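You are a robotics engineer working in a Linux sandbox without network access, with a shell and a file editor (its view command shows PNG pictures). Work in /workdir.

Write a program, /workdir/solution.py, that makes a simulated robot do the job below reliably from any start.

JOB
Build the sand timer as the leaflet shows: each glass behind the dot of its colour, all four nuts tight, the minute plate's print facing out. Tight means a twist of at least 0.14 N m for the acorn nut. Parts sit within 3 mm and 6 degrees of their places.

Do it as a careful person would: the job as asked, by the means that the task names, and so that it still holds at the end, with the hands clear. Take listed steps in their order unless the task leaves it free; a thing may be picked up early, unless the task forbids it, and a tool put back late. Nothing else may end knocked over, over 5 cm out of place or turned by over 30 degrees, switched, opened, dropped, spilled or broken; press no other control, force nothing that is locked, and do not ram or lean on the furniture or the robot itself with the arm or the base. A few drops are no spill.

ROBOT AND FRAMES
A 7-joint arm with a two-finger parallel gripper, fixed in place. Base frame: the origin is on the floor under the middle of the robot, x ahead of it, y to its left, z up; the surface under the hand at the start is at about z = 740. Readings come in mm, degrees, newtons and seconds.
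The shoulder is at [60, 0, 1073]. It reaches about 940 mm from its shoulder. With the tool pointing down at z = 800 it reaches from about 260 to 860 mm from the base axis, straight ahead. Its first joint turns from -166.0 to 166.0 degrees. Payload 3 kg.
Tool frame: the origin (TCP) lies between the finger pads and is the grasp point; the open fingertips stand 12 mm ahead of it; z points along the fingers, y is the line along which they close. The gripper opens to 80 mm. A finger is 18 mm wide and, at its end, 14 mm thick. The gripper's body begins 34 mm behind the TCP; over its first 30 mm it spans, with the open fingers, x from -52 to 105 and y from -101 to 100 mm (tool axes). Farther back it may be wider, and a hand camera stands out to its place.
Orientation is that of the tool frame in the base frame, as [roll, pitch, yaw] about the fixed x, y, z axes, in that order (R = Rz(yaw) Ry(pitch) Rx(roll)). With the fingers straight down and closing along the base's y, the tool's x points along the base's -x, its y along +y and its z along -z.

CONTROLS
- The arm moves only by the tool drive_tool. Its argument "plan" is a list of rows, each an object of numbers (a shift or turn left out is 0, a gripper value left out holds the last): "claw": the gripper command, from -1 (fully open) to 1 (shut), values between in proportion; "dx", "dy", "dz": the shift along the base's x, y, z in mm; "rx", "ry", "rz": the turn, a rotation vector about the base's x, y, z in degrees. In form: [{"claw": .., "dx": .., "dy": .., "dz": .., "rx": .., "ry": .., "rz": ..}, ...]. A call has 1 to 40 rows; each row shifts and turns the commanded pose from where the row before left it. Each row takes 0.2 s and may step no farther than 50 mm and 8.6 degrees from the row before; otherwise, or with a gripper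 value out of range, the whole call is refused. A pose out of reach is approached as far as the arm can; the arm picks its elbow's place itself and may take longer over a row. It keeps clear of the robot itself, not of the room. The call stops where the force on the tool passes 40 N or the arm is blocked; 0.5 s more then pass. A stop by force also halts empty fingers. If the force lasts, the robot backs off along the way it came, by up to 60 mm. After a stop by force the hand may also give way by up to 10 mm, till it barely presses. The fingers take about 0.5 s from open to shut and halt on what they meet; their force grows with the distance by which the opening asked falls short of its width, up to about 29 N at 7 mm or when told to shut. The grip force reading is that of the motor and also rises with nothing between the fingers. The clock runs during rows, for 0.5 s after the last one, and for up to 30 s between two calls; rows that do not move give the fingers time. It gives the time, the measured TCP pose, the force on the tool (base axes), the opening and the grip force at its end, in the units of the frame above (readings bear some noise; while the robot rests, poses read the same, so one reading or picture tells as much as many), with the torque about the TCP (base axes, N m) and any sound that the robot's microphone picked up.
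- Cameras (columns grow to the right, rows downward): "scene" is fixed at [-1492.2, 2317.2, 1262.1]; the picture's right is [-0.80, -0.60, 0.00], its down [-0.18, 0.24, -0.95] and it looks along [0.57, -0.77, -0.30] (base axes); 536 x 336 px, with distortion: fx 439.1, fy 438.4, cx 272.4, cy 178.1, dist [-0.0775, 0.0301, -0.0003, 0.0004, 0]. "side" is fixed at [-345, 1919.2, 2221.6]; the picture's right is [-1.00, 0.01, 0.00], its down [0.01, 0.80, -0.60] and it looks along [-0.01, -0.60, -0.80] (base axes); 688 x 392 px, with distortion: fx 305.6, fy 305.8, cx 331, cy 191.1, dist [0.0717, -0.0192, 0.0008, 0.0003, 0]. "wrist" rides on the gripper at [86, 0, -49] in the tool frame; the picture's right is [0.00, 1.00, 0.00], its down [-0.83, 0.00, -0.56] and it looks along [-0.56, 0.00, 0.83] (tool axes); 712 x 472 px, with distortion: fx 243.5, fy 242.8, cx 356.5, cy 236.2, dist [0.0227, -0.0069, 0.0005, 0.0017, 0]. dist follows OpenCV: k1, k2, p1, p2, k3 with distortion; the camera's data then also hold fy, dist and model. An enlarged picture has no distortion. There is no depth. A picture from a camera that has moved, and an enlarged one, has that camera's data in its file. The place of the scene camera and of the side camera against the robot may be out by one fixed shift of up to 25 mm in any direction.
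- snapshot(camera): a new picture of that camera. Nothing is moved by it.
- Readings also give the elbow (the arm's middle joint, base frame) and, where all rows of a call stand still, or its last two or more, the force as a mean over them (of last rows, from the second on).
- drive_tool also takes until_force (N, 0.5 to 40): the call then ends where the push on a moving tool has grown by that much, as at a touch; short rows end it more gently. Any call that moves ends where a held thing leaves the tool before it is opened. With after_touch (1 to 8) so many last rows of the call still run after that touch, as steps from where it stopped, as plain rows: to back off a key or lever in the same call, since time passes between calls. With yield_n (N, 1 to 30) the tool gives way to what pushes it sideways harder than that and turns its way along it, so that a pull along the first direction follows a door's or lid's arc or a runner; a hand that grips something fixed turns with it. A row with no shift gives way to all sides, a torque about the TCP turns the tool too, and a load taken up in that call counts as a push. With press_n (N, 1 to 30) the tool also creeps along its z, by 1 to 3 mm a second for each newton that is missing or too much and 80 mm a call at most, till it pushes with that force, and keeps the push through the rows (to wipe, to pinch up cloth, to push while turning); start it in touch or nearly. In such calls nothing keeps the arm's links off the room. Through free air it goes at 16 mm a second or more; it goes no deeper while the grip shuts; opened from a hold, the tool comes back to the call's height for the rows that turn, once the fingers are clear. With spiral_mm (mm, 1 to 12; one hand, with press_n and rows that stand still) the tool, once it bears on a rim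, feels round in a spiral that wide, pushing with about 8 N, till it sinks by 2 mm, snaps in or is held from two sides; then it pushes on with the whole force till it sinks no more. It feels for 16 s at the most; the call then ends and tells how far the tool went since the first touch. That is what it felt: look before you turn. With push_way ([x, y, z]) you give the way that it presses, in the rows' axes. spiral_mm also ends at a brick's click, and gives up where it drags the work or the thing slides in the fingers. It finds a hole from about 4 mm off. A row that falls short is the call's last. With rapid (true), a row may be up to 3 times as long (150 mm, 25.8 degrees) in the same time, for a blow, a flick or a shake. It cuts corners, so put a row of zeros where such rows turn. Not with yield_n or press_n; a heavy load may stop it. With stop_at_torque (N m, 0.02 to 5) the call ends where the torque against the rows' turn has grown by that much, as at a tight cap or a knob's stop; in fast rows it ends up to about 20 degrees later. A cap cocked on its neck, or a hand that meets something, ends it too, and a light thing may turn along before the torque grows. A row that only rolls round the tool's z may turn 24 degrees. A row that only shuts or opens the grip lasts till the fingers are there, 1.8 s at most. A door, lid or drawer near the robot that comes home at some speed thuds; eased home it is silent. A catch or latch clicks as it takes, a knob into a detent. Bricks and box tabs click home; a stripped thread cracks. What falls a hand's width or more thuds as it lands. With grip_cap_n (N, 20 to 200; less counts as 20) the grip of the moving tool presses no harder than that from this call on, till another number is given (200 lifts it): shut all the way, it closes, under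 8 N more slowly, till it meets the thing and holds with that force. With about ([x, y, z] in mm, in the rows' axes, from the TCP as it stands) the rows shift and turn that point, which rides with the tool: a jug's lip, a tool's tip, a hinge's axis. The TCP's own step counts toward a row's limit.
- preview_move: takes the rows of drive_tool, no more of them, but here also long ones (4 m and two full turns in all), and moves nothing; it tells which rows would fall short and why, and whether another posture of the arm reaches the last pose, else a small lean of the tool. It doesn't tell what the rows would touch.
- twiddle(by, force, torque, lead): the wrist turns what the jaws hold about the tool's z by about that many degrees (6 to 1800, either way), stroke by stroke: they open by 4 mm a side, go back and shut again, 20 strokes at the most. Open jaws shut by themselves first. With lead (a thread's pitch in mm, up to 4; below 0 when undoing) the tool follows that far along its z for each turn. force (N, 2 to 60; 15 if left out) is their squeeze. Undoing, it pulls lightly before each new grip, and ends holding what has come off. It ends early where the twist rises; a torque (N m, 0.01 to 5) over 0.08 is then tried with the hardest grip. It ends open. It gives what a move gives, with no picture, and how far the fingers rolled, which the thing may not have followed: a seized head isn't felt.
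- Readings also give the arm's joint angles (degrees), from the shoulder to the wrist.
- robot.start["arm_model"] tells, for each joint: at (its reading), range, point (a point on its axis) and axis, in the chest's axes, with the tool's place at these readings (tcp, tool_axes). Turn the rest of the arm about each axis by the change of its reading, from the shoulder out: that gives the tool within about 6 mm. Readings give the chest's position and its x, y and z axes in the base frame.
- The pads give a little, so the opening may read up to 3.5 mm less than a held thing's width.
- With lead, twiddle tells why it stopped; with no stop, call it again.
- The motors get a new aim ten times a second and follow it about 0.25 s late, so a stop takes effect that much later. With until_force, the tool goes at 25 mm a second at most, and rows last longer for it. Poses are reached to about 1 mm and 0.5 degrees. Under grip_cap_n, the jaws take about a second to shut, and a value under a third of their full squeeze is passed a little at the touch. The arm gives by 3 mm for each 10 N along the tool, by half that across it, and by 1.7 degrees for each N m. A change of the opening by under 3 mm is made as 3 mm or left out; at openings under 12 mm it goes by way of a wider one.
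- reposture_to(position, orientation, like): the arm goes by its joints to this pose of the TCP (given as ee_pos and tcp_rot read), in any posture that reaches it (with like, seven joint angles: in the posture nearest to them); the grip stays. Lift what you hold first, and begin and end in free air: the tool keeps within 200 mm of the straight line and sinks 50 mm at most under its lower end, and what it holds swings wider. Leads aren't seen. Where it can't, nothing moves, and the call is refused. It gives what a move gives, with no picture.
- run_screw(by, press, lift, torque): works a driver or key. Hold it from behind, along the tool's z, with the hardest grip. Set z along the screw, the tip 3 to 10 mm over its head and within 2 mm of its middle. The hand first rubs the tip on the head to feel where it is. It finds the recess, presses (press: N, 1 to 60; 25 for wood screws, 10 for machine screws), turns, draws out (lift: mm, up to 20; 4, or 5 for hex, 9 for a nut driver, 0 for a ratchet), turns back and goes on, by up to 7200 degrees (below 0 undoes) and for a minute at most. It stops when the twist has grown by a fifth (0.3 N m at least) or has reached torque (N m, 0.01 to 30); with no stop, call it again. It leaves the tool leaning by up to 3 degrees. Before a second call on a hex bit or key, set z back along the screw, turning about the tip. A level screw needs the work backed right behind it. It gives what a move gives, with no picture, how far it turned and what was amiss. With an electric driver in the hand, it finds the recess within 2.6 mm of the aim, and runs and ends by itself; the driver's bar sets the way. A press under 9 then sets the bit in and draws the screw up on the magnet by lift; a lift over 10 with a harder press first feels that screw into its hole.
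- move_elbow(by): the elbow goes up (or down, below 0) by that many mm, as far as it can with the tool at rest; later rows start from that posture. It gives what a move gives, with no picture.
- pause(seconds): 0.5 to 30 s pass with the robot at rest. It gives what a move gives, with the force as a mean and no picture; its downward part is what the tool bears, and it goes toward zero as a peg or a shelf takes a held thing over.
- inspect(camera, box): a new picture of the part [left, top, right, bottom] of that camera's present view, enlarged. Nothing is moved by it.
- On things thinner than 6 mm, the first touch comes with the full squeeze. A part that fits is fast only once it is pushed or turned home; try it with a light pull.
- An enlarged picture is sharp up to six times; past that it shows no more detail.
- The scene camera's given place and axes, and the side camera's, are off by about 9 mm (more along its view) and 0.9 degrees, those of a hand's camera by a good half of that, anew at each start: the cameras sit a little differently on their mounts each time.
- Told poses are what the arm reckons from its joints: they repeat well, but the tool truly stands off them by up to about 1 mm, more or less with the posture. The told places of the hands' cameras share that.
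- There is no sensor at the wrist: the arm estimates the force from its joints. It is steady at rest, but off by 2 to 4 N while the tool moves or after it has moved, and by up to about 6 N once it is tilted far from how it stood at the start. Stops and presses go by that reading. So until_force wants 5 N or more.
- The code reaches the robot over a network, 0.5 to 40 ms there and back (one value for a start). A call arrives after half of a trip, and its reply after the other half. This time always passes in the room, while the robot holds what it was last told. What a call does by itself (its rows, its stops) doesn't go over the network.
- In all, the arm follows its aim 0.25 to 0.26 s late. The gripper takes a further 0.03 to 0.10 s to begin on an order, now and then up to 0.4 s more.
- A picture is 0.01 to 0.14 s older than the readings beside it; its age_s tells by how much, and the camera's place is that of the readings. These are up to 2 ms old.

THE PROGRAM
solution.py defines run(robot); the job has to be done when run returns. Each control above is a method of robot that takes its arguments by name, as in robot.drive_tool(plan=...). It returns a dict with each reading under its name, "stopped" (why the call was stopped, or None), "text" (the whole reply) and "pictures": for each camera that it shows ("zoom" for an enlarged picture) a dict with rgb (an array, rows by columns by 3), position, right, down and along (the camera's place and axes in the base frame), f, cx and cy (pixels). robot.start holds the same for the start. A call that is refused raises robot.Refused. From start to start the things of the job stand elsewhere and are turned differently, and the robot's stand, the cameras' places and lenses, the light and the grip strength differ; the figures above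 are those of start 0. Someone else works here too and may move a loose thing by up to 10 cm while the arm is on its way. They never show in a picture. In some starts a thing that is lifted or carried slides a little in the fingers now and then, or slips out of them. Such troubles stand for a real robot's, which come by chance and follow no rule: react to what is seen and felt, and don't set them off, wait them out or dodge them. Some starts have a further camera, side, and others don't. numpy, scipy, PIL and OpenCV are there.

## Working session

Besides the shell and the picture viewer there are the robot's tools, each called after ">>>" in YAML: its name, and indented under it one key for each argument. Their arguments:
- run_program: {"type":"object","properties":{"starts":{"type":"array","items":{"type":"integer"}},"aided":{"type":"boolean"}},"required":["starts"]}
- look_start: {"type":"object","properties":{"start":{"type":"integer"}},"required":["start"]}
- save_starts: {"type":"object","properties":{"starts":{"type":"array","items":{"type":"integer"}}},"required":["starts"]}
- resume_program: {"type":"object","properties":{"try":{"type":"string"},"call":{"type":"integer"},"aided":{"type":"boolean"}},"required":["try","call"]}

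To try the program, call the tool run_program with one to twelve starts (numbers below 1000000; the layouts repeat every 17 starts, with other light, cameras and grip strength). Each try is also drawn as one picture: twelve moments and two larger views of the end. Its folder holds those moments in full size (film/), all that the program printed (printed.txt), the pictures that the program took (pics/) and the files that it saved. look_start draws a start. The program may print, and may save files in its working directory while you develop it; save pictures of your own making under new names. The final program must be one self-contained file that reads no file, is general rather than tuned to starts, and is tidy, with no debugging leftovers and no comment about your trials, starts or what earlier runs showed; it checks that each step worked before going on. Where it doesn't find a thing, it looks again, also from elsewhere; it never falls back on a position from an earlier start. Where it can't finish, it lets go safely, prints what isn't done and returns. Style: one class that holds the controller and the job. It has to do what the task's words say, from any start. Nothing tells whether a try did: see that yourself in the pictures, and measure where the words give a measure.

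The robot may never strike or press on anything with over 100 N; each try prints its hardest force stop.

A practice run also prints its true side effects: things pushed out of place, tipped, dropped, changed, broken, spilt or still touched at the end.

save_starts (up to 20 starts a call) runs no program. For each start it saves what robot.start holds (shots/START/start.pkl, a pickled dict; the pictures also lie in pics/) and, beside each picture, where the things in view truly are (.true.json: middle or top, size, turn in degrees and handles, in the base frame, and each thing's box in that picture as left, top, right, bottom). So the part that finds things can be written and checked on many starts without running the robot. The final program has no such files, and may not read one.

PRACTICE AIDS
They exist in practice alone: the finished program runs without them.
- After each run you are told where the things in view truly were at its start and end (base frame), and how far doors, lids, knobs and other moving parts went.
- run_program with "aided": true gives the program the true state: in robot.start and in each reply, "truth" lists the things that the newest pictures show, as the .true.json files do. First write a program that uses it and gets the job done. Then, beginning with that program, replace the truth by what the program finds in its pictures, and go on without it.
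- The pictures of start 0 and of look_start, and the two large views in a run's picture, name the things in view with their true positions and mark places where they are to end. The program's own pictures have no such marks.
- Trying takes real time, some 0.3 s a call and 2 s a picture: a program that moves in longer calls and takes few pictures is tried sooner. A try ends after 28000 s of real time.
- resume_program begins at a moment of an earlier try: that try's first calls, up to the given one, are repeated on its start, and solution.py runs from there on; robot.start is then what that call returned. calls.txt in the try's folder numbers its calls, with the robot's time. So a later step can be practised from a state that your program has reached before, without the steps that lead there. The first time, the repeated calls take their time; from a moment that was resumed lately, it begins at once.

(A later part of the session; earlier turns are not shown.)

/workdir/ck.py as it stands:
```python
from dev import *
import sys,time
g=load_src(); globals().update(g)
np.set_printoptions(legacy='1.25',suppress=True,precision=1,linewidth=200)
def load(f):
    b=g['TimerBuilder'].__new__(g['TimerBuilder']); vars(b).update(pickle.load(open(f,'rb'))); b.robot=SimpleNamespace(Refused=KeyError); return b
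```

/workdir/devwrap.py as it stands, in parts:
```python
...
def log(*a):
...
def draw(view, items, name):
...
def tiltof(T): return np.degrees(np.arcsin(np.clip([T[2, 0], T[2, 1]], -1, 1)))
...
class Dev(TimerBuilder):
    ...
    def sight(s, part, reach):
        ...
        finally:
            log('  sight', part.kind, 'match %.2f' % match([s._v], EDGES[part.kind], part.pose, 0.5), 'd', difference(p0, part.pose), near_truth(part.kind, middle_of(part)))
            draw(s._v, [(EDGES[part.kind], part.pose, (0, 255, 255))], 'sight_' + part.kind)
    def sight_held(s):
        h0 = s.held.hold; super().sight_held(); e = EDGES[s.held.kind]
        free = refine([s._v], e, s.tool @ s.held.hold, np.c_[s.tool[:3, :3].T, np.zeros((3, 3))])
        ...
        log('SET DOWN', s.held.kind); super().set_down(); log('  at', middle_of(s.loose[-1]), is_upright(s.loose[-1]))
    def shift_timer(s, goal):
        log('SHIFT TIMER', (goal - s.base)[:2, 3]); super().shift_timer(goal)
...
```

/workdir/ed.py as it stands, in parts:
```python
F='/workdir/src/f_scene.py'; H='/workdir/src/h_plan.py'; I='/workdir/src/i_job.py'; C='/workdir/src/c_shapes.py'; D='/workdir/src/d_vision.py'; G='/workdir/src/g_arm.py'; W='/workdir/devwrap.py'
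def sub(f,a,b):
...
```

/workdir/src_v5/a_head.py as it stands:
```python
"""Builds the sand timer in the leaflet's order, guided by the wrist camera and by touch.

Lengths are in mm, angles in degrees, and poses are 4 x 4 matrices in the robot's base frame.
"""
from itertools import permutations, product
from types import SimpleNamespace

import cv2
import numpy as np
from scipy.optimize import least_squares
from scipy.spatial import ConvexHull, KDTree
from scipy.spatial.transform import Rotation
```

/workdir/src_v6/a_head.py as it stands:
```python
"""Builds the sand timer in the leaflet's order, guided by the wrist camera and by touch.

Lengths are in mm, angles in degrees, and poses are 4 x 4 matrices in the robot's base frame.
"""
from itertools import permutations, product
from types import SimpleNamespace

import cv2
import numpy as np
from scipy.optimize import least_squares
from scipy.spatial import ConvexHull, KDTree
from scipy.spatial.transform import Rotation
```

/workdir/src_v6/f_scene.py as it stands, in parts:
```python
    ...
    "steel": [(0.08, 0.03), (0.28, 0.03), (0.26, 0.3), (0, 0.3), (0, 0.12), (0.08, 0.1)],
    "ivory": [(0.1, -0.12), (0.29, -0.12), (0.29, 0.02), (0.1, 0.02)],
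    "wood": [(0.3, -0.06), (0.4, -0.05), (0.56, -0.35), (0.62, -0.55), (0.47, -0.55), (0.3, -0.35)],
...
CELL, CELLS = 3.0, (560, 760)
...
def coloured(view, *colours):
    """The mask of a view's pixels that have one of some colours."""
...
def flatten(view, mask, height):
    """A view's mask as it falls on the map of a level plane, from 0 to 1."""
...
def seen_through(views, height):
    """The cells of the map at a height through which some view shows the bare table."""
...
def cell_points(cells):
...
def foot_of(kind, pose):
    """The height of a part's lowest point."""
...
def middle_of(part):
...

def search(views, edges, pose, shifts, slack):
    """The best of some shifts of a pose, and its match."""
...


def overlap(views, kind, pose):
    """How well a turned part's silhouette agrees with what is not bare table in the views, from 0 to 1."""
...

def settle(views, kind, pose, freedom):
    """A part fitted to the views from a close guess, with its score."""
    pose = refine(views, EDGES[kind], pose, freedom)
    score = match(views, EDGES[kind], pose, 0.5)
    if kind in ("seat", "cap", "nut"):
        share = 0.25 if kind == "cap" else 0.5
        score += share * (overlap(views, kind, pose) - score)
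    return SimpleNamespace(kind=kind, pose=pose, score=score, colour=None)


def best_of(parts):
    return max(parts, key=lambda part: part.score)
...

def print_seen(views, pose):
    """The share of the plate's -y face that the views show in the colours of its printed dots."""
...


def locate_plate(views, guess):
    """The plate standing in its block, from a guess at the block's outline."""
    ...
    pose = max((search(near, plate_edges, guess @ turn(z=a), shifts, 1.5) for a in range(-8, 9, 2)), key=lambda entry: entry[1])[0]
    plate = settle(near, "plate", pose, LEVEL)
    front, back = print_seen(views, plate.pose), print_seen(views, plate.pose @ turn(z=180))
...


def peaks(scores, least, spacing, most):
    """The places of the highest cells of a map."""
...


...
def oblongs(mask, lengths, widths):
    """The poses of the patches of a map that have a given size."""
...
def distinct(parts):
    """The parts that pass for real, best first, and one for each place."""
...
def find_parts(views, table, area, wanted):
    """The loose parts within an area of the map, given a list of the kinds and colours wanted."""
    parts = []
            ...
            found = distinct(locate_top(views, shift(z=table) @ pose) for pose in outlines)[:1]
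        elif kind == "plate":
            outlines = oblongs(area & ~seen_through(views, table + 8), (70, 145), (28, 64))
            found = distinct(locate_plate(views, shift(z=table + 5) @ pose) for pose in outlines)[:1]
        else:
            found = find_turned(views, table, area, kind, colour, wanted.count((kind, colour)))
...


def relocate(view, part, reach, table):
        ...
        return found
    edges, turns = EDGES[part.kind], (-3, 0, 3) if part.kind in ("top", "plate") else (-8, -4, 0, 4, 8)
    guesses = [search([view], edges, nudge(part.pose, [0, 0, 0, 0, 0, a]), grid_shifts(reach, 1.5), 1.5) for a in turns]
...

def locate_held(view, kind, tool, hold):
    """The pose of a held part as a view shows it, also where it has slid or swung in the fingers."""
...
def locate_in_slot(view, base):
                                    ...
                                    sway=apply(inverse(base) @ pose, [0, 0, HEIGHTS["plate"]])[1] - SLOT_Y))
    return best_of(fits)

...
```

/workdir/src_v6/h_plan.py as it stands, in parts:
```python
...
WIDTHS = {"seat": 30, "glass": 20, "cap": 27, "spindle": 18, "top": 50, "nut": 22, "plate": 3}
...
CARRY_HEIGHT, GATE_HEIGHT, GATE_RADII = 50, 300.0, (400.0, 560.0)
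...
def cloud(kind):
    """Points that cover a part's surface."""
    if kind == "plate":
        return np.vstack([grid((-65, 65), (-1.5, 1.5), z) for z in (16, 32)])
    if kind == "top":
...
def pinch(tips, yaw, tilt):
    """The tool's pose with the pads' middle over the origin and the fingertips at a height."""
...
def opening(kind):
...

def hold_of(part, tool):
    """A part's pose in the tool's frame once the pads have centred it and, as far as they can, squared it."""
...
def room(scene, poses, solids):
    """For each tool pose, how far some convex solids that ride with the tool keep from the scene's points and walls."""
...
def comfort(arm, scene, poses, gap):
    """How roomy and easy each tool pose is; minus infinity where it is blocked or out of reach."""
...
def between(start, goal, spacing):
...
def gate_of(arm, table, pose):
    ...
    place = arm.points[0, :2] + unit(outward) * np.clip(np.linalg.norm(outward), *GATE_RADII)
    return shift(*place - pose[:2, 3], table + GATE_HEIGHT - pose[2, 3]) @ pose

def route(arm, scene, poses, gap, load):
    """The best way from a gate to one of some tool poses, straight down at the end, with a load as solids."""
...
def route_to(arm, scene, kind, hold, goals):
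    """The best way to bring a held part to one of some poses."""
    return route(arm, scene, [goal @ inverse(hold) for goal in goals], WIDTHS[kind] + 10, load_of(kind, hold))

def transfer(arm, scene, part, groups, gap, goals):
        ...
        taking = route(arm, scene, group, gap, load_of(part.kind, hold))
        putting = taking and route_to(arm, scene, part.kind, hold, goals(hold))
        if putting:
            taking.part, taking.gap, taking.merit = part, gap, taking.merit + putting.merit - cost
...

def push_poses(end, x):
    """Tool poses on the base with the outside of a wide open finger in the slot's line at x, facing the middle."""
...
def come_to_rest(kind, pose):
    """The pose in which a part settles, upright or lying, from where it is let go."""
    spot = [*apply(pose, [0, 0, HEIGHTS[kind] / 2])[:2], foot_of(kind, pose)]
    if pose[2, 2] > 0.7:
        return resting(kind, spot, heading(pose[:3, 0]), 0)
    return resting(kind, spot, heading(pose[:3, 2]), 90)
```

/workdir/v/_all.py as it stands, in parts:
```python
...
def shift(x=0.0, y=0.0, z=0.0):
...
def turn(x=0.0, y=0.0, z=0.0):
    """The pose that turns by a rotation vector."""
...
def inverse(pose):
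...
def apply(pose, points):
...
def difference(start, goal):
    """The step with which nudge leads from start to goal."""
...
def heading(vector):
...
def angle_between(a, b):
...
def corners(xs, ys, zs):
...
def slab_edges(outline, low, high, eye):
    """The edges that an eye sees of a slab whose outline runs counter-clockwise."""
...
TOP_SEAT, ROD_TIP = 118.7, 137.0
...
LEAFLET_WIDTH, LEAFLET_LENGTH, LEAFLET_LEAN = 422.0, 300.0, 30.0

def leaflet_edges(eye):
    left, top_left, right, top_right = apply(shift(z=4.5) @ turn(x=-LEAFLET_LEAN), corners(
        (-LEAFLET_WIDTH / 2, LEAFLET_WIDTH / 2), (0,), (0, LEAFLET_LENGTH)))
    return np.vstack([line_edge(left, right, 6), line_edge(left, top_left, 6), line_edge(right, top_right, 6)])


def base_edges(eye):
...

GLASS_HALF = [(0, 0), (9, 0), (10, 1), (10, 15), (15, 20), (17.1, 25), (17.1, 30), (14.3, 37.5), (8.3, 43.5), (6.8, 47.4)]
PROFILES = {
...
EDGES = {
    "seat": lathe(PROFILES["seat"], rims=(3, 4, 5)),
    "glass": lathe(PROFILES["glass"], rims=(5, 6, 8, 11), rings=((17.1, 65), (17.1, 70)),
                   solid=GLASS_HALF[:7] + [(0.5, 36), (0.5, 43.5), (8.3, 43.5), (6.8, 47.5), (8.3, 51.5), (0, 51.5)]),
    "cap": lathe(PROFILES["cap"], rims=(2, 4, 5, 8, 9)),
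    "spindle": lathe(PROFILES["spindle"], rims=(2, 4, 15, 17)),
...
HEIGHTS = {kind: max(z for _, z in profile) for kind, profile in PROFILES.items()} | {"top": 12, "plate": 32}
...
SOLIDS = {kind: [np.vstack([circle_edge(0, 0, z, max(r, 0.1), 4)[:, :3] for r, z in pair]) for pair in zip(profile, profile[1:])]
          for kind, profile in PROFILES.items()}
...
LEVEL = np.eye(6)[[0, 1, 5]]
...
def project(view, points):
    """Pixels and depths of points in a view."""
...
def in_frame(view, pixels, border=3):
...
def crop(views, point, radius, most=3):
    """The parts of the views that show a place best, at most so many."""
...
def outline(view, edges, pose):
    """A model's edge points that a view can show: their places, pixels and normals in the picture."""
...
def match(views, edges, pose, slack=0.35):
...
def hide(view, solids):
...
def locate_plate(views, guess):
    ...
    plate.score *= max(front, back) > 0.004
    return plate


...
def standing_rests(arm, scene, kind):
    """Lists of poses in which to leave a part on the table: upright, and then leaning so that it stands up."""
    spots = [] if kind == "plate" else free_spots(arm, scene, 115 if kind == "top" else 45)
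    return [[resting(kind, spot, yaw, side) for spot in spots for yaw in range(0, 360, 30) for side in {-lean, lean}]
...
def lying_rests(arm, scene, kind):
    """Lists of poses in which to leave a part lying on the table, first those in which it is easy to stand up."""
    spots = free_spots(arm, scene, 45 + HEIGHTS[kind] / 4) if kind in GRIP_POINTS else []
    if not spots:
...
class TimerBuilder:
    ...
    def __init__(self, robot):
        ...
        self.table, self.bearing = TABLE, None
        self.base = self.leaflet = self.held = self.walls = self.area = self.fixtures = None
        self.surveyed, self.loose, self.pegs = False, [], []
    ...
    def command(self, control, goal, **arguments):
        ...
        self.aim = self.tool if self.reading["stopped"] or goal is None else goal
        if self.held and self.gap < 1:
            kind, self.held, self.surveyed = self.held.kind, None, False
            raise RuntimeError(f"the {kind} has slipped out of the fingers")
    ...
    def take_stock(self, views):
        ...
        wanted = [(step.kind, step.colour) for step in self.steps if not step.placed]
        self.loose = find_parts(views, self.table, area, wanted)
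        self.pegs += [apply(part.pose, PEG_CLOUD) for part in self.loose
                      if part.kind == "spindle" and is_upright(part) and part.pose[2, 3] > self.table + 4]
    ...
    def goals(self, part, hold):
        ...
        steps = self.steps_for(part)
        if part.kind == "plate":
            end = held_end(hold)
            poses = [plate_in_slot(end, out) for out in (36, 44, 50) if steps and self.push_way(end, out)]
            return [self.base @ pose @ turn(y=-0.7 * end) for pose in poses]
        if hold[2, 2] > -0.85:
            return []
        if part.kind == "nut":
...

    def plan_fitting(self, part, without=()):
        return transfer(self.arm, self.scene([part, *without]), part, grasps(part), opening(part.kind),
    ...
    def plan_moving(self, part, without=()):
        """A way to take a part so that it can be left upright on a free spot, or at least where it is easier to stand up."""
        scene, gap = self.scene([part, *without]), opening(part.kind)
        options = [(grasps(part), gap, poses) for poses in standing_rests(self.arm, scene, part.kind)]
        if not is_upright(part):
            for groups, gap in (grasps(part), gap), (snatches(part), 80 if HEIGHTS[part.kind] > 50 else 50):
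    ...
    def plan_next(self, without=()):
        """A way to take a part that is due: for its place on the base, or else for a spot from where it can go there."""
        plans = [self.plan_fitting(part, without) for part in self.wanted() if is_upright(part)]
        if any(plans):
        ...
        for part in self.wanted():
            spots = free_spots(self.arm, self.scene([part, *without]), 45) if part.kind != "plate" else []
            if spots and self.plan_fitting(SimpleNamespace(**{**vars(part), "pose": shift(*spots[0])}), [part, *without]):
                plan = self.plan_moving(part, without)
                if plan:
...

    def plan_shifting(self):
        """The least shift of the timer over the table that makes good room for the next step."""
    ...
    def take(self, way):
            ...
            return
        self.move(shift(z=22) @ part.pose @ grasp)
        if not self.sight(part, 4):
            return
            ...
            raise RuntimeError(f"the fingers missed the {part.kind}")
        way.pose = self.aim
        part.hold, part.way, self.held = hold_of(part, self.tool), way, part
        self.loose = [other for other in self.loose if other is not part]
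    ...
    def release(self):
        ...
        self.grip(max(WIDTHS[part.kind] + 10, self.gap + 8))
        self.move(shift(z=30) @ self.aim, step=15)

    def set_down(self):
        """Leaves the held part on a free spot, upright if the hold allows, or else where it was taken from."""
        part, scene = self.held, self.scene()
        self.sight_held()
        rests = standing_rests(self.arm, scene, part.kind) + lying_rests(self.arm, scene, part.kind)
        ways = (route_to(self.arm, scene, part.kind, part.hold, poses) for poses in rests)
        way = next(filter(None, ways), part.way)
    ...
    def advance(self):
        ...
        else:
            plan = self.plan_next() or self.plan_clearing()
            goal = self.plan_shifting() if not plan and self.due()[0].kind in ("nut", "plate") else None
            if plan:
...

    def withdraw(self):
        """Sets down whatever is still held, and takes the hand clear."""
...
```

View /workdir/v/m.png

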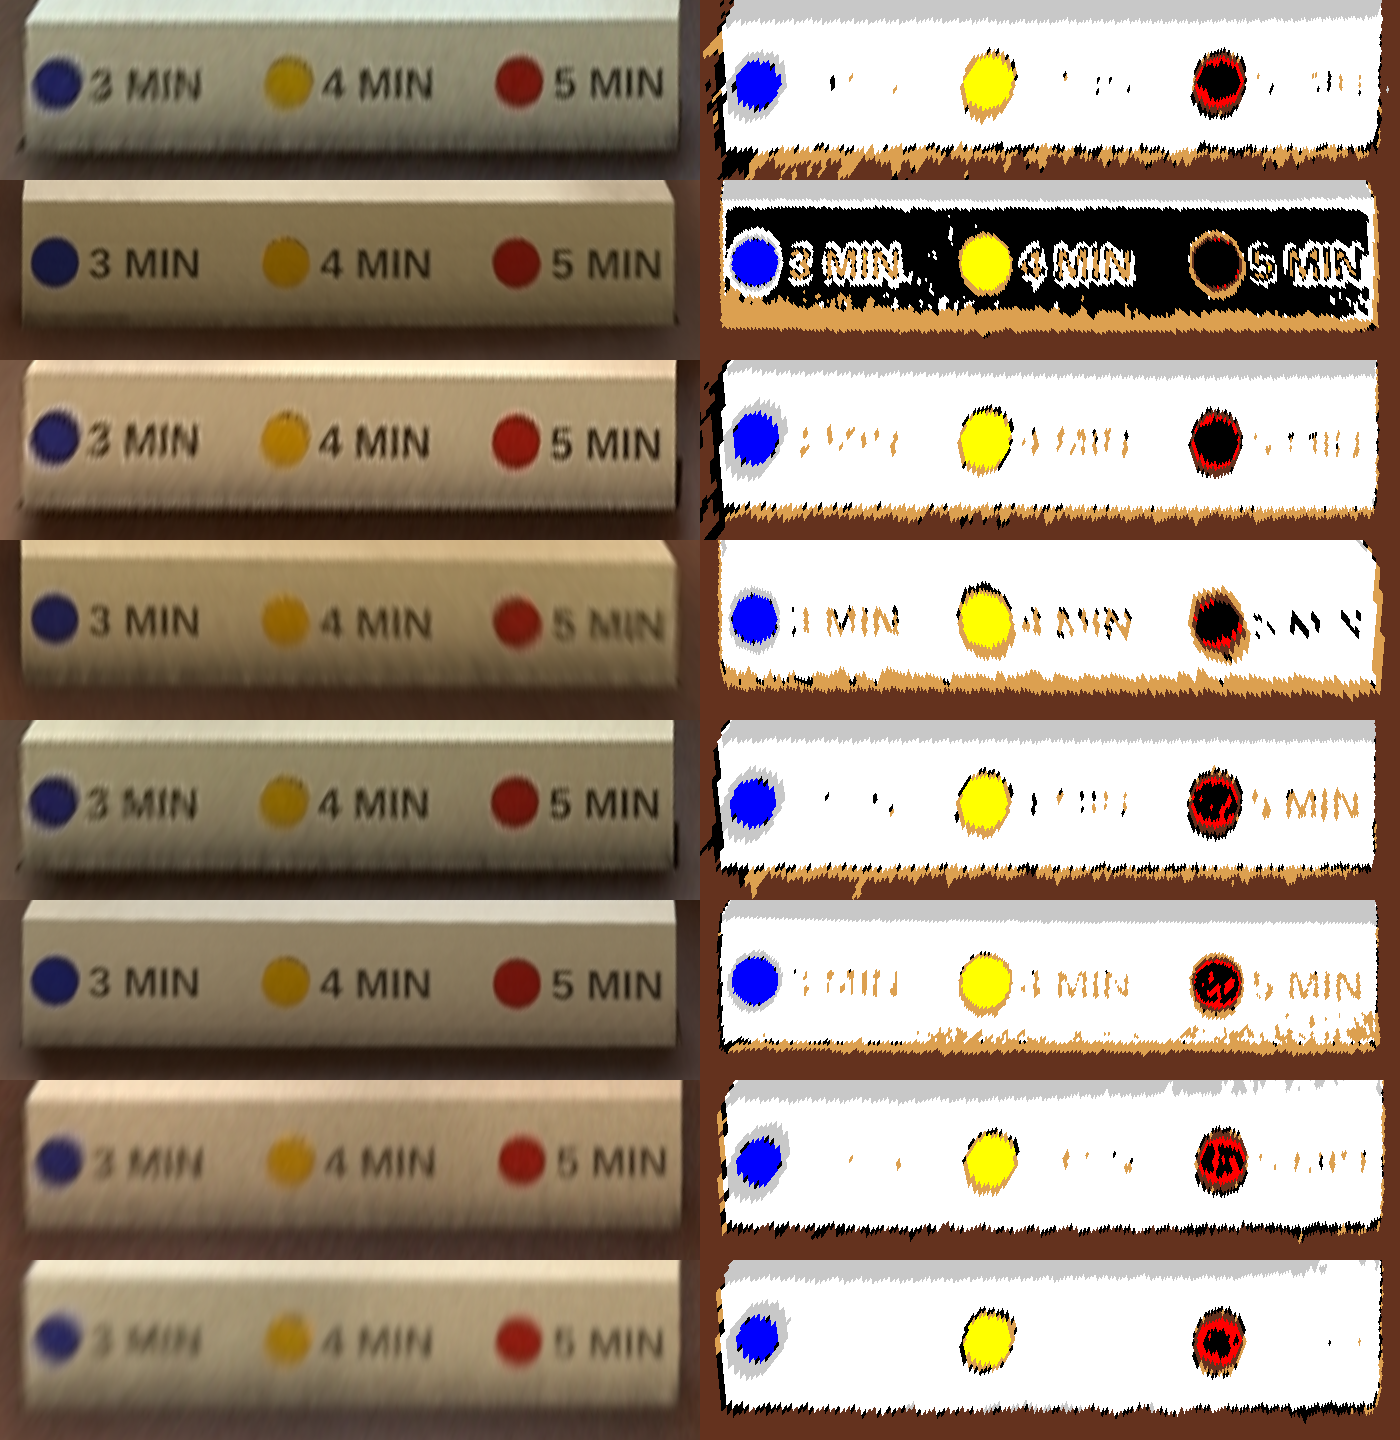

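```bash
cd /workdir; cat ed.py; cat > p1.py <<'E'
from ed import *
P='src/h_plan.py'
sub(C,'''GLASS_HALF =''','''def fallen_plate_edges(eye):
    flat = turn(x=90)
    rows = slab_edges(np.array([(-65, 0), (65, 0), (65, 32), (-65, 32)], float), -1.5, 1.5, eye @ flat[:3, :3])
    return np.c_[apply(flat, rows[:, :3]), apply(flat, rows[:, 3:])]


GLASS_HALF =''')
F_='src/f_scene.py'
sub(F_,'"ivory": [(0.1, -0.12), (0.29, -0.12),','"ivory": [(0.1, -0.2), (0.29, -0.26),')
s=open(F_).read()
a=s.index('def print_seen'); b=s.index('def peaks')
s=s[:a]+'''def pale_at(view, points):
    """Which of some points a view shows in the plate's colour."""
    pixels = project(view, points)[0]
    inside = in_frame(view, pixels)
    column, row = np.moveaxis((pixels * inside[..., None]).round().astype(int), -1, 0)
    return inside & coloured(view, "ivory", "steel")[row, column]


def dots_seen(views, pose):
    """How often the views show a dot of the plate's print where a pose has one, less how often they show a blank."""
    places = apply(pose, corners((-59, -13, 33), (-1.5,), (19.7,)) + np.array([[(0, 0, 0)], [(0, 0, 8)], [(12, 0, -5.5)]]))
    facing = [view for view in views if angle_between(view.pose[:3, 3] - pose[:3, 3], -pose[:3, 1]) < 72]
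    return sum(np.where(dot, -1, 1)[above & beside].sum() for dot, above, beside in (pale_at(view, places) for view in facing))


def orient_plate(views, pose, last):
    """Of the four poses with the plate's outline, the one that suits its print, or else is most like its last pose."""
    poses = [pose @ shift(z=16) @ turn(*flip) @ shift(z=-16) for flip in np.r_[np.zeros((1, 3)), 180 * np.eye(3)]]
    return max(poses, key=lambda pose: dots_seen(views, pose) + 0.3 * (pose * last)[:3, :3].sum(0) @ [1, 0.2, 0.2])


def settle_plate(views, edges, pose, freedom):
    pose = refine(views, edges, pose, freedom)
    face = apply(pose, corners(range(-60, 61, 6), (0,), (13, 26, 29)))
    pale = np.mean([pale_at(view, face).mean() for view in views] or 0)
    return SimpleNamespace(kind="plate", pose=pose, score=match(views, edges, pose, 0.5) * min(1, 2 * pale))


def locate_standing_plate(views, guess):
    """The plate standing in its block, from a guess at the block's outline."""
    near = crop(views, guess[:3, 3], 90, 4)
    shifts = grid_shifts(1, 1 / 10, guess[:3, :2].T * [[14], [10]])
    pose = max((search(near, plate_edges, guess @ turn(z=a), shifts, 1.5) for a in range(-8, 9, 2)), key=lambda entry: entry[1])[0]
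    return settle_plate(near, plate_edges, pose, LEVEL)


def pale_clouds(views, table, area, leaflet):
    """Clouds of points, up to the timer's height, that are pale in two views or more and seen through in none."""
    masks = []
    for view in views:
        masked = SimpleNamespace(**vars(view))
        hide(masked, [] if leaflet is None else [apply(leaflet, LEAFLET_CORNERS)])
        masks.append(coloured(view, "ivory", "steel") & ~masked.hidden)
    voxels = [(sum(flatten(view, mask, height) for view, mask in zip(views, masks)) > 1.5) & area & ~seen_through(views, height)
              for height in table + np.arange(2, 165, CELL)]
    labels, _ = ndimage.label(voxels, np.ones((3, 3, 3)))
    cells, labels = np.argwhere(labels)[:, ::-1], labels[labels > 0]
    points = np.c_[cell_points(cells[:, :2]), table + 2 + CELL * cells[:, 2]]
    sizes = np.bincount(labels, minlength=1)
    return [points[labels == label] for label in np.argsort(-sizes)[:5] if sizes[label] > 60]


def locate_fallen_plate(views, cloud):
    """The plate in any pose, from a cloud of points round it."""
    middle = cloud.mean(0)
    along = np.linalg.svd(cloud - middle, full_matrices=False)[2][0]
    axis = shift(*middle) @ turn(z=heading(along)) @ turn(y=-np.degrees(np.arcsin(along[2])))
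    near = sorted(crop(views, middle, 100, len(views)), key=lambda view: -pale_at(view, cloud).sum())[:3]
    shifts = corners(range(-32, 33, 4), *[range(-9, 10, 3)] * 2) @ axis[:3, :3].T
    guesses = [search(near, fallen_plate_edges, axis @ turn(x=roll) @ shift(z=-16), shifts, 3) for roll in range(0, 180, 15)]
    guesses.sort(key=lambda entry: -entry[1])
    rough = (refine(near, fallen_plate_edges, pose, 3 * np.eye(6), (5, 3, 2)) for pose, _ in guesses[:4])
    return best_of(settle_plate(near, fallen_plate_edges, pose, np.eye(6)) for pose in rough)


def find_plate(views, table, area, leaflet, last):
    """A list of the plate, standing in its block or fallen, if it is found. Its last known pose may be None."""
    outlines = oblongs(area & ~seen_through(views, table + 8), (70, 145), (28, 64))
    if last is not None:
        outlines.append(shift(*last[:2, 3]) @ turn(z=heading(last[:3, 0])))
    found = distinct(locate_standing_plate(views, shift(z=table + 5) @ pose) for pose in outlines)
    found = found or distinct(locate_fallen_plate(views, cloud) for cloud in pale_clouds(views, table, area, leaflet))
    for plate in found[:1]:
        plate.colour, plate.pose = "ivory", orient_plate(views, plate.pose, plate.pose if last is None else last)
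        if last is not None or dots_seen(views, plate.pose) > 0 or dots_seen(views, plate.pose @ turn(z=180)) < 0:
            return [plate]
    return []


def in_block(plate):
    """Whether the plate was found in its block, where it stands exactly level."""
    return np.isclose(plate.pose[2, 2], 1)


'''+s[b:]
open(F_,'w').write(s)
sub(F_,'''        elif kind == "plate":
            outlines = oblongs(area & ~seen_through(views, table + 8), (70, 145), (28, 64))
            found = distinct(locate_plate(views, shift(z=table + 5) @ pose) for pose in outlines)[:1]
''','')
sub(F_,'''"""The loose parts within an area of the map, given a list of the kinds and colours wanted."""''','''"""The loose parts other than the plate within an area of the map, given a list of the kinds and colours wanted."""''')
sub(F_,'''def settle(views, kind, pose, freedom):
    """A part fitted to the views from a close guess, with its score."""
    pose = refine(views, EDGES[kind], pose, freedom)
    score = match(views, EDGES[kind], pose, 0.5)
''','''def settle(views, kind, pose, freedom):
    """A part fitted to the views from a close guess, with its score."""
    edges = edges_of(kind, pose)
    pose = refine(views, edges, pose, freedom)
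    score = match(views, edges, pose, 0.5)
''')
sub(F_,'''        score += share * (overlap(views, kind, pose) - score)
''','''        score += share * (overlap(views, kind, pose) - score)
    elif kind == "plate":
        face = apply(pose, corners(range(-60, 61, 6), (0,), (13, 26, 29)))
        score *= min(1, 2 * max((pale_at(view, face).mean() for view in views), default=0))
''')
s=open(F_).read()
a=s.index('def settle_plate'); b=s.index('def locate_standing_plate'); s=s[:a]+s[b:]
a=s.index('def in_block'); b=s.index('def peaks'); s=s[:a]+s[b:]
s=s.replace('settle_plate(near, plate_edges, pose, LEVEL)','settle(near, "plate", pose, LEVEL)').replace('settle_plate(near, fallen_plate_edges, pose, np.eye(6))','settle(near, "plate", pose, np.eye(6))')
open(F_,'w').write(s)
sub(F_,'''def search(views''','''def is_level(pose):
    """Whether a pose stands exactly upright, as that of the plate does only in its block."""
    return np.isclose(pose[2, 2], 1)


def edges_of(kind, pose):
    return fallen_plate_edges if kind == "plate" and not is_level(pose) else EDGES[kind]


def search(views''')
sub(F_,'''    edges, turns = EDGES[part.kind], (-3''','''    edges, turns = edges_of(part.kind, part.pose), (-3''')
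sub(F_,'''    if kind == "plate":
        freedom, rolls''','''    if by_edges(kind, hold):
        edges = fallen_plate_edges
    elif kind == "plate":
        freedom, rolls''')
sub(F_,'''def locate_held(''','''def by_edges(kind, hold):
    """Whether a held part is the plate, pinched across its width."""
    return kind == "plate" and abs(hold[1, 2]) > 0.7


def locate_held(''')
sub(F_,'''    return best_of(fits)''','''    return best_of(fits)''')
sub('src/a_head.py','from scipy.optimize','from scipy import ndimage\nfrom scipy.optimize')
sub(C,'''

def leaflet_edges(eye):
    left, top_left, right, top_right = apply(shift(z=4.5) @ turn(x=-LEAFLET_LEAN), corners(
        (-LEAFLET_WIDTH / 2, LEAFLET_WIDTH / 2), (0,), (0, LEAFLET_LENGTH)))
''','''LEAFLET_CORNERS = apply(shift(z=4.5) @ turn(x=-LEAFLET_LEAN), corners((-LEAFLET_WIDTH / 2, LEAFLET_WIDTH / 2), (0,), (0, LEAFLET_LENGTH)))


def leaflet_edges(eye):
    left, top_left, right, top_right = LEAFLET_CORNERS
''')
# planning
sub(P,'for z in (16, 32)])','for z in (0, 16, 32)])')
sub(P,'''def hold_of(part, tool):''','''def edge_pinches(plate):
    """Tool poses, each a group of its own, that take the plate across its width if it lies about flat."""
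    flat = plate.pose @ shift(z=16) @ turn(x=np.copysign(90, -plate.pose[2, 1])) @ shift(z=-1.5)
    return [[flat @ shift(x=x) @ pinch(2, yaw, tilt)] for tilt in (0, 20, -20) for x in (0, -20, 20, -40, 40)
            for yaw in (0, 180) if flat[2, 2] > 0.9]


def sidestep(kind, pose, hold):
    """The shift by which the open hand gets clear to rise: none, unless a finger is under the plate."""
    return shift(*20 * pose[:3, 2] * (kind == "plate" and pose[2, 2] < 0.8 and not by_edges(kind, hold)))


def width_of(kind, hold):
    return HEIGHTS[kind] if by_edges(kind, hold) else WIDTHS[kind]


def hold_of(part, tool):''')
sub(P,'''    return shift(*place - pose[:2, 3], table + GATE_HEIGHT - pose[2, 3]) @ pose''','''    hang = -(np.vstack(BODY) @ pose[2, :3]).min()
    return shift(*place - pose[:2, 3], table + GATE_HEIGHT + max(0, hang - 35) - pose[2, 3]) @ pose''')
sub(P,'''WIDTHS[kind] + 10, load_of''','''width_of(kind, hold) + 10, load_of''')
sub(P,'''        putting = taking and route_to(arm, scene, part.kind, hold, goals(hold))
''','''        aside = sidestep(part.kind, part.pose, hold)
        clear = taking and np.isfinite(comfort(arm, scene, aside @ between(taking.pose, taking.lifted, 20), gap)).all()
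        putting = clear and route_to(arm, scene, part.kind, hold, goals(hold))
''')
sub(P,'''def push_poses(''','''def plate_rests(arm, scene, base, side, grips):
    """Poses across the timer's top, with one side up, in which the plate can well be taken by one of some grips."""
    poses = [base @ shift(x, y, TOP_SEAT + 13.5) @ turn(z=yaw + skew) @ turn(x=90 * side) @ shift(z=-16)
             for x in (-38, -28, 28, 38) for y in (-12, 12) for yaw in (90, 270) for skew in (0, -20, 20)]
    merits = np.max([comfort(arm, scene, poses @ grip, opening("plate")) for grip in grips], axis=0)
    return [pose for pose, merit in zip(poses, merits) if merit > merits.max() - 3]


def dragging(arm, scene, plate):
    """The way to where the shut fingertips press on the fallen plate, with a pull that draws it to where it can be pinched."""
    foot, middle = foot_of("plate", plate.pose), middle_of(plate)
    lying = shift(*middle[:2]) @ turn(z=heading(plate.pose[:3, 0]))
    shape = [apply(inverse(lying), apply(plate.pose, SOLIDS["plate"][0]) * [1, 1, 0]) + [0, 0, foot + z] for z in (3, 40)]
    shape = [np.vstack(shape)]
    least = min(3, room(scene, lying[None], shape)[0]) - 1
    pulls = [shift(*apply(turn(z=a), [distance, 0, 0])) for distance in (50, 80, 120, 160) for a in range(0, 360, 20)]
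    pulls = [pull for pull in pulls if room(scene, np.array(between(lying, pull @ lying, 8)), shape).min() > least]
    merits = [comfort(arm, scene, [pull @ lying @ pinch(scene.table + 2, yaw, 0) for yaw in (0, 180)], 60).max()
              - 0.03 * np.linalg.norm(pull[:3, 3]) for pull in pulls]
    for index in np.argsort(merits)[::-1][:min(10, np.isfinite(merits).sum())]:
        for x in (0, -25, 25, -50, 50):
            presses = np.array([shift(*apply(plate.pose, [x, 0, 16])) @ pinch(2, yaw, tilt)
                                for yaw in range(0, 360, 15) for tilt in (0, 20, -20, 40)])
            presses = presses[np.isfinite(comfort(arm, scene, pulls[index] @ presses, 0))]
            way = route(arm, scene, presses, 0, FINGER[0])
            if way and np.isfinite(comfort(arm, scene, between(way.pose, pulls[index] @ way.pose, 15), 0)).all():
                way.pull = pulls[index]
                return way
    return None


def push_poses(''')
sub(P,'''    spot = [*apply(pose, [0, 0, HEIGHTS[kind] / 2])[:2], foot_of(kind, pose)]
    if pose''','''    spot = [*apply(pose, [0, 0, HEIGHTS[kind] / 2])[:2], foot_of(kind, pose)]
    if kind == "plate":
        return pose
    if pose''')
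E
python p1.py && grep -n "shape = " src/h_plan.py
```

```text
F='/workdir/src/f_scene.py'; H='/workdir/src/h_plan.py'; I='/workdir/src/i_job.py'; C='/workdir/src/c_shapes.py'; D='/workdir/src/d_vision.py'; G='/workdir/src/g_arm.py'; W='/workdir/devwrap.py'
def sub(f,a,b):
    s=open(f).read(); assert s.count(a)==1,(f,a,s.count(a)); open(f,'w').write(s.replace(a,b))
def between(f,a,b,new):
    s=open(f).read(); i=s.index(a); j=s.index(b,i+1) if b else len(s); open(f,'w').write(s[:i]+new+s[j:])
282:    shape = [apply(inverse(lying), apply(plate.pose, SOLIDS["plate"][0]) * [1, 1, 0]) + [0, 0, foot + z] for z in (3, 40)]
283:    shape = [np.vstack(shape)]
```

```bash
cd /workdir; cat > p2.py <<'E'
from ed import *
between(H,'    shape = [apply(inverse(lying)','    least = min(3','''    shape = [corners((-65, 65), (-16, 16), (foot + 3, foot + 40))]
''')
sub(I,'self.base = self.leaflet = self.held = self.walls = self.area = self.fixtures = None','self.base = self.leaflet = self.held = self.walls = self.area = self.fixtures = self.last_plate = None')
sub(I,'''        if self.held and self.gap < 1:
''','''        if self.held and self.held.kind == "plate":
            self.last_plate = self.tool @ self.held.hold
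        if self.held and self.gap < 1:
''')
sub(I,'''        self.loose = find_parts(views, self.table, area, wanted)
''','''        self.loose = find_parts(views, self.table, area, [want for want in wanted if want[0] != "plate"])
        plate = find_plate(views, self.table, self.area, self.leaflet, self.last_plate) if not self.steps[-1].placed else None
        if plate:
            self.loose.append(plate)
            self.last_plate = plate.pose
''')
sub(F,'''    """A list of the plate, standing in its block or fallen, if it is found. Its last known pose may be None."""''','''    """The plate, standing in its block or fallen, if it is found and its print's side is known from sight or its last pose."""''')
sub(F,'''            return [plate]
    return []''','''            return plate
    return None''')
sub(I,'''            end = held_end(hold)
            poses = [plate_in_slot(end, out) for out in (36, 44, 50) if steps and self.push_way(end, out)]
''','''            end = held_end(hold)
            poses = [plate_in_slot(end, out) for out in (36, 44, 50) if steps and hold[2, 2] < -0.5 and self.push_way(end, out)]
''')
sub(I,'''    def plan_fitting(self''','''    def plate_rests(self, plate, pose, scene):
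        """Poses on the timer's top for the plate, which lies in some pose, from which it can go on to its slot."""
        grips = [grip for grip, in grasps(SimpleNamespace(kind="plate", pose=np.eye(4)))[:6]
                 if route_to(self.arm, scene, "plate", inverse(grip), self.goals(plate, inverse(grip)))]
        return rests_on_top(self.arm, scene, self.base, np.sign(pose[2, 1]), grips) if grips else []

    def plan_fitting(self''')
sub(H,'def plate_rests(','def rests_on_top(')
sub(I,'''        options = [(grasps(part), gap, poses) for poses in standing_rests(self.arm, scene, part.kind)]
''','''        if part.kind == "plate":
            pinches = edge_pinches(part)
            rests = self.plate_rests(part, part.pose, scene) if pinches else []
            return transfer(self.arm, scene, part, pinches, HEIGHTS["plate"] + 16, lambda hold: rests)
        options = [(grasps(part), gap, poses) for poses in standing_rests(self.arm, scene, part.kind)]
''')
sub(I,'''"""A way to take a part so that it can be left upright on a free spot, or at least where it is easier to stand up."""''','''"""A way to take a part so that it can be left upright on a free spot, or at least where it is easier to take anew."""''')
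sub(I,'''for part in self.wanted() if is_upright(part)]''','''for part in self.wanted() if is_upright(part) or part.kind == "plate"]''')
sub(I,'''            spots = free_spots(self.arm, self.scene([part, *without]), 45) if part.kind != "plate" else []
            if spots and self.plan_fitting(SimpleNamespace(**{**vars(part), "pose": shift(*spots[0])}), [part, *without]):
''','''            trials = [SimpleNamespace(**{**vars(part), "pose": shift(*spot)})
                      for spot in free_spots(self.arm, self.scene([part, *without]), 45)[:1]]
            if part.kind == "plate" or trials and self.plan_fitting(trials[0], [part, *without]):
''')
sub(H,'''    spots = [] if kind == "plate" else free_spots(arm, scene, 115 if kind == "top" else 45)''','''    spots = free_spots(arm, scene, 115 if kind == "top" else 45)''')
sub(H,'''    spots = free_spots(arm, scene, 45 + HEIGHTS[kind] / 4) if kind in GRIP_POINTS else []''','''    spots = free_spots(arm, scene, 45 + HEIGHTS[kind] / 4) if kind != "top" else []''')
sub(I,'''    def plan_shifting(self''','''    def plan_dragging(self):
        """A way to drag the plate clear, if it has fallen so that the fingers can't get round it."""
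        for plate in self.wanted():
            if plate.kind == "plate" and not is_level(plate.pose):
                scene = self.scene([plate])
                if not route(self.arm, scene, edge_pinches(plate), HEIGHTS["plate"] + 16, FINGER[0]):
                    return dragging(self.arm, scene, plate)
        return None

    def plan_shifting(self''')
between(I,'''        self.move(shift(z=22) @ part.pose @ grasp)
''','''        way.pose = self.aim
''','''        aside = sidestep(part.kind, part.pose, inverse(grasp))
        if aside[:3, 3].any():
            self.move(aside @ self.aim, aside @ part.pose @ grasp)
        else:
            self.move(shift(z=22) @ part.pose @ grasp)
            if not self.sight(part, 4):
                return
            self.move(shift(z=14) @ part.pose @ grasp, step=10)
        grip = part.pose @ grasp
        if self.feel(grip, 3, 7) and np.linalg.norm(difference(self.tool, grip)[:3]) > 2.7:
            self.surveyed = False
            raise RuntimeError(f"the hand met something at the {part.kind}")
        if by_edges(part.kind, inverse(grasp)):
            self.feel(shift(z=-4) @ grip, 1)
        self.grip(0)
        width = width_of(part.kind, inverse(grasp))
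        if not 0.5 * width < self.gap < (width + 1.5 if is_upright(part) else way.gap - 8):
            self.grip(way.gap)
            self.move(aside @ self.aim)
            self.surveyed = False
            raise RuntimeError(f"the fingers missed the {part.kind}")
''')
sub(I,'''        self.move(shift(z=30) @ self.aim, step=15)

    def set_down''','''        aside = sidestep(part.kind, self.tool @ part.hold, part.hold) @ self.aim
        self.move(aside, shift(z=30) @ aside, step=15)

    def drag(self, way):
        """Presses the shut fingertips on the fallen plate and draws it along."""
        self.enter(way, 0)
        self.move(shift(z=30) @ way.pose)
        self.surveyed = False
        if self.feel(shift(z=-8) @ way.pose, 2):
            pressing = shift(z=-1.5) @ self.aim
            self.move(pressing, way.pull @ pressing, step=6)

    def set_down''')
sub(I,'''        rests = standing_rests(self.arm, scene, part.kind) + lying_rests(self.arm, scene, part.kind)
''','''        if part.kind == "plate":
            rests = [self.plate_rests(part, self.tool @ part.hold, scene)] if by_edges(part.kind, part.hold) else []
        else:
            rests = standing_rests(self.arm, scene, part.kind) + lying_rests(self.arm, scene, part.kind)
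''')
sub(I,'''"""Leaves the held part on a free spot, upright if the hold allows, or else where it was taken from."""''','''"""Leaves the held part where it is easy to take anew, upright if the hold allows, or else where it was taken from."""''')
between(I,'''            plan = self.plan_next() or self.plan_clearing()
''','''    def withdraw''','''            self.start_step()

    def start_step(self):
        """Takes a part that is due, or else makes room for that."""
        kind = self.due()[0].kind
        if way := self.plan_next() or self.plan_clearing():
            self.take(way)
        elif way := self.plan_dragging():
            self.drag(way)
        elif kind in ("nut", "plate") and (goal := self.plan_shifting()) is not None:
            self.shift_timer(goal)
        else:
            self.surveyed = False
            raise RuntimeError(f"there is no way to fit a {kind}")

''')
sub(W,"        log('  sight', part.kind, 'match %.2f' % match([s._v], EDGES[part.kind], part.pose, 0.5)","        log('  sight', part.kind, 'match %.2f' % match([s._v], edges_of(part.kind, part.pose), part.pose, 0.5)")
sub(W,"draw(s._v, [(EDGES[part.kind], part.pose, (0, 255, 255))], 'sight_'","draw(s._v, [(edges_of(part.kind, part.pose), part.pose, (0, 255, 255))], 'sight_'")
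sub(W,"super().sight_held(); e = EDGES[s.held.kind]","super().sight_held(); e = fallen_plate_edges if by_edges(s.held.kind, h0) else EDGES[s.held.kind]")
sub(W,"    def shift_timer(s, goal):","""    def drag(s, way):
        log('DRAG', way.pose[:3, 3], 'by', way.pull[:2, 3], 'tilt', tiltof(way.pose)); super().drag(way); log('  dragged F', s.reading['ft_force'])
    def shift_timer(s, goal):""")
E
python p2.py && python --version && cat > t37.py <<'E'
from ck import *
import glob
# for the state before the plate's step in each run: is there a rest on the top, and a plan from there?
for r in sorted(glob.glob('runs/027_*'))+sorted(glob.glob('runs/032_*')):
    bs=None
    for f in sorted(glob.glob(r+'/ck*.pkl'))[::-1]:
        b=load(f)
        if b.due()[0].kind=='plate' and b.wanted() and not b.held and b.surveyed: bs=b; break
    if not bs: continue
    b=bs; p=b.wanted()[0]; sc=b.scene([p]); out=[]
    for side in (1,-1):
        t=time.time(); rests=b.plate_rests(p,turn(x=90*side),sc); t1=time.time()-t
        ok=[]
        for pose in rests[:3]:
            p.pose=pose; t=time.time(); w=b.plan_fitting(p); ok.append(None if not w else round(w.merit))
        out.append((len(rests),'%.1f %.1f'%(t1,time.time()-t),ok))
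    print(r,int(r.split('start')[1])%17,out,flush=True)
E
python t37.py
```

```text
Python 3.13.15
runs/027_start171 1 [(10, '1.5 6.2', [-11, None, -12]), (3, '1.1 0.8', [-15, None, None])]
runs/027_start173 3 [(9, '2.1 2.0', [None, -12, -11]), (12, '0.7 3.7', [-12, None, -11])]
runs/027_start176 6 [(19, '1.1 1.0', [None, -13, None]), (19, '1.1 1.0', [None, -12, None])]
runs/027_start177 7 [(14, '1.1 0.8', [-13, None, None]), (13, '1.1 2.0', [None, None, -12])]
runs/027_start179 9 [(8, '1.5 0.6', [None, -11, None]), (4, '1.1 0.9', [None, None, None])]
runs/027_start180 10 [(9, '1.0 4.2', [None, -11, -12]), (9, '1.0 4.7', [None, None, -13])]
runs/027_start181 11 [(12, '0.7 1.9', [-11, -12, -11]), (13, '0.7 3.2', [-13, None, -11])]
runs/027_start182 12 [(11, '1.0 3.4', [None, -11, -12]), (11, '1.0 3.2', [None, None, -13])]
runs/027_start183 13 [(10, '1.0 2.8', [-13, None, -13]), (2, '0.7 1.1', [None, None])]
runs/027_start184 14 [(12, '1.1 0.6', [-13, None, None]), (16, '1.1 0.5', [None, None, None])]
runs/027_start185 15 [(7, '0.9 1.3', [-11, -12, -11]), (5, '0.6 1.5', [None, None, -12])]
runs/032_start187 0 [(6, '0.8 2.4', [None, -12, -12]), (6, '0.8 3.5', [-13, -11, -11])]
runs/032_start188 1 [(9, '1.1 1.1', [-11, -12, -15]), (7, '0.7 1.9', [None, None, -12])]
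runs/032_start190 3 [(9, '1.9 0.7', [None, -12, None]), (13, '0.7 3.6', [-12, None, -11])]
runs/032_start191 4 [(11, '1.1 0.7', [None, -11, None]), (4, '0.7 0.9', [-13, -18, None])]
runs/032_start192 5 [(7, '1.1 3.8', [-11, -12, -14]), (4, '0.6 3.5', [-13, -11, -14])]
runs/032_start193 6 [(8, '1.0 2.7', [None, None, -16]), (6, '0.6 3.4', [-14, -12, -12])]
runs/032_start194 7 [(10, '1.2 1.1', [None, None, None]), (10, '1.1 1.1', [None, None, None])]
runs/032_start196 9 [(8, '1.5 0.6', [None, -11, None]), (4, '1.1 0.8', [None, None, None])]
runs/032_start197 10 [(9, '1.1 4.7', [None, -11, -12]), (9, '1.1 4.9', [None, None, -13])]
runs/032_start203 16 [(18, '1.9 1.6', [None, -14, -13]), (13, '1.7 3.8', [-12, None, -11])]
```

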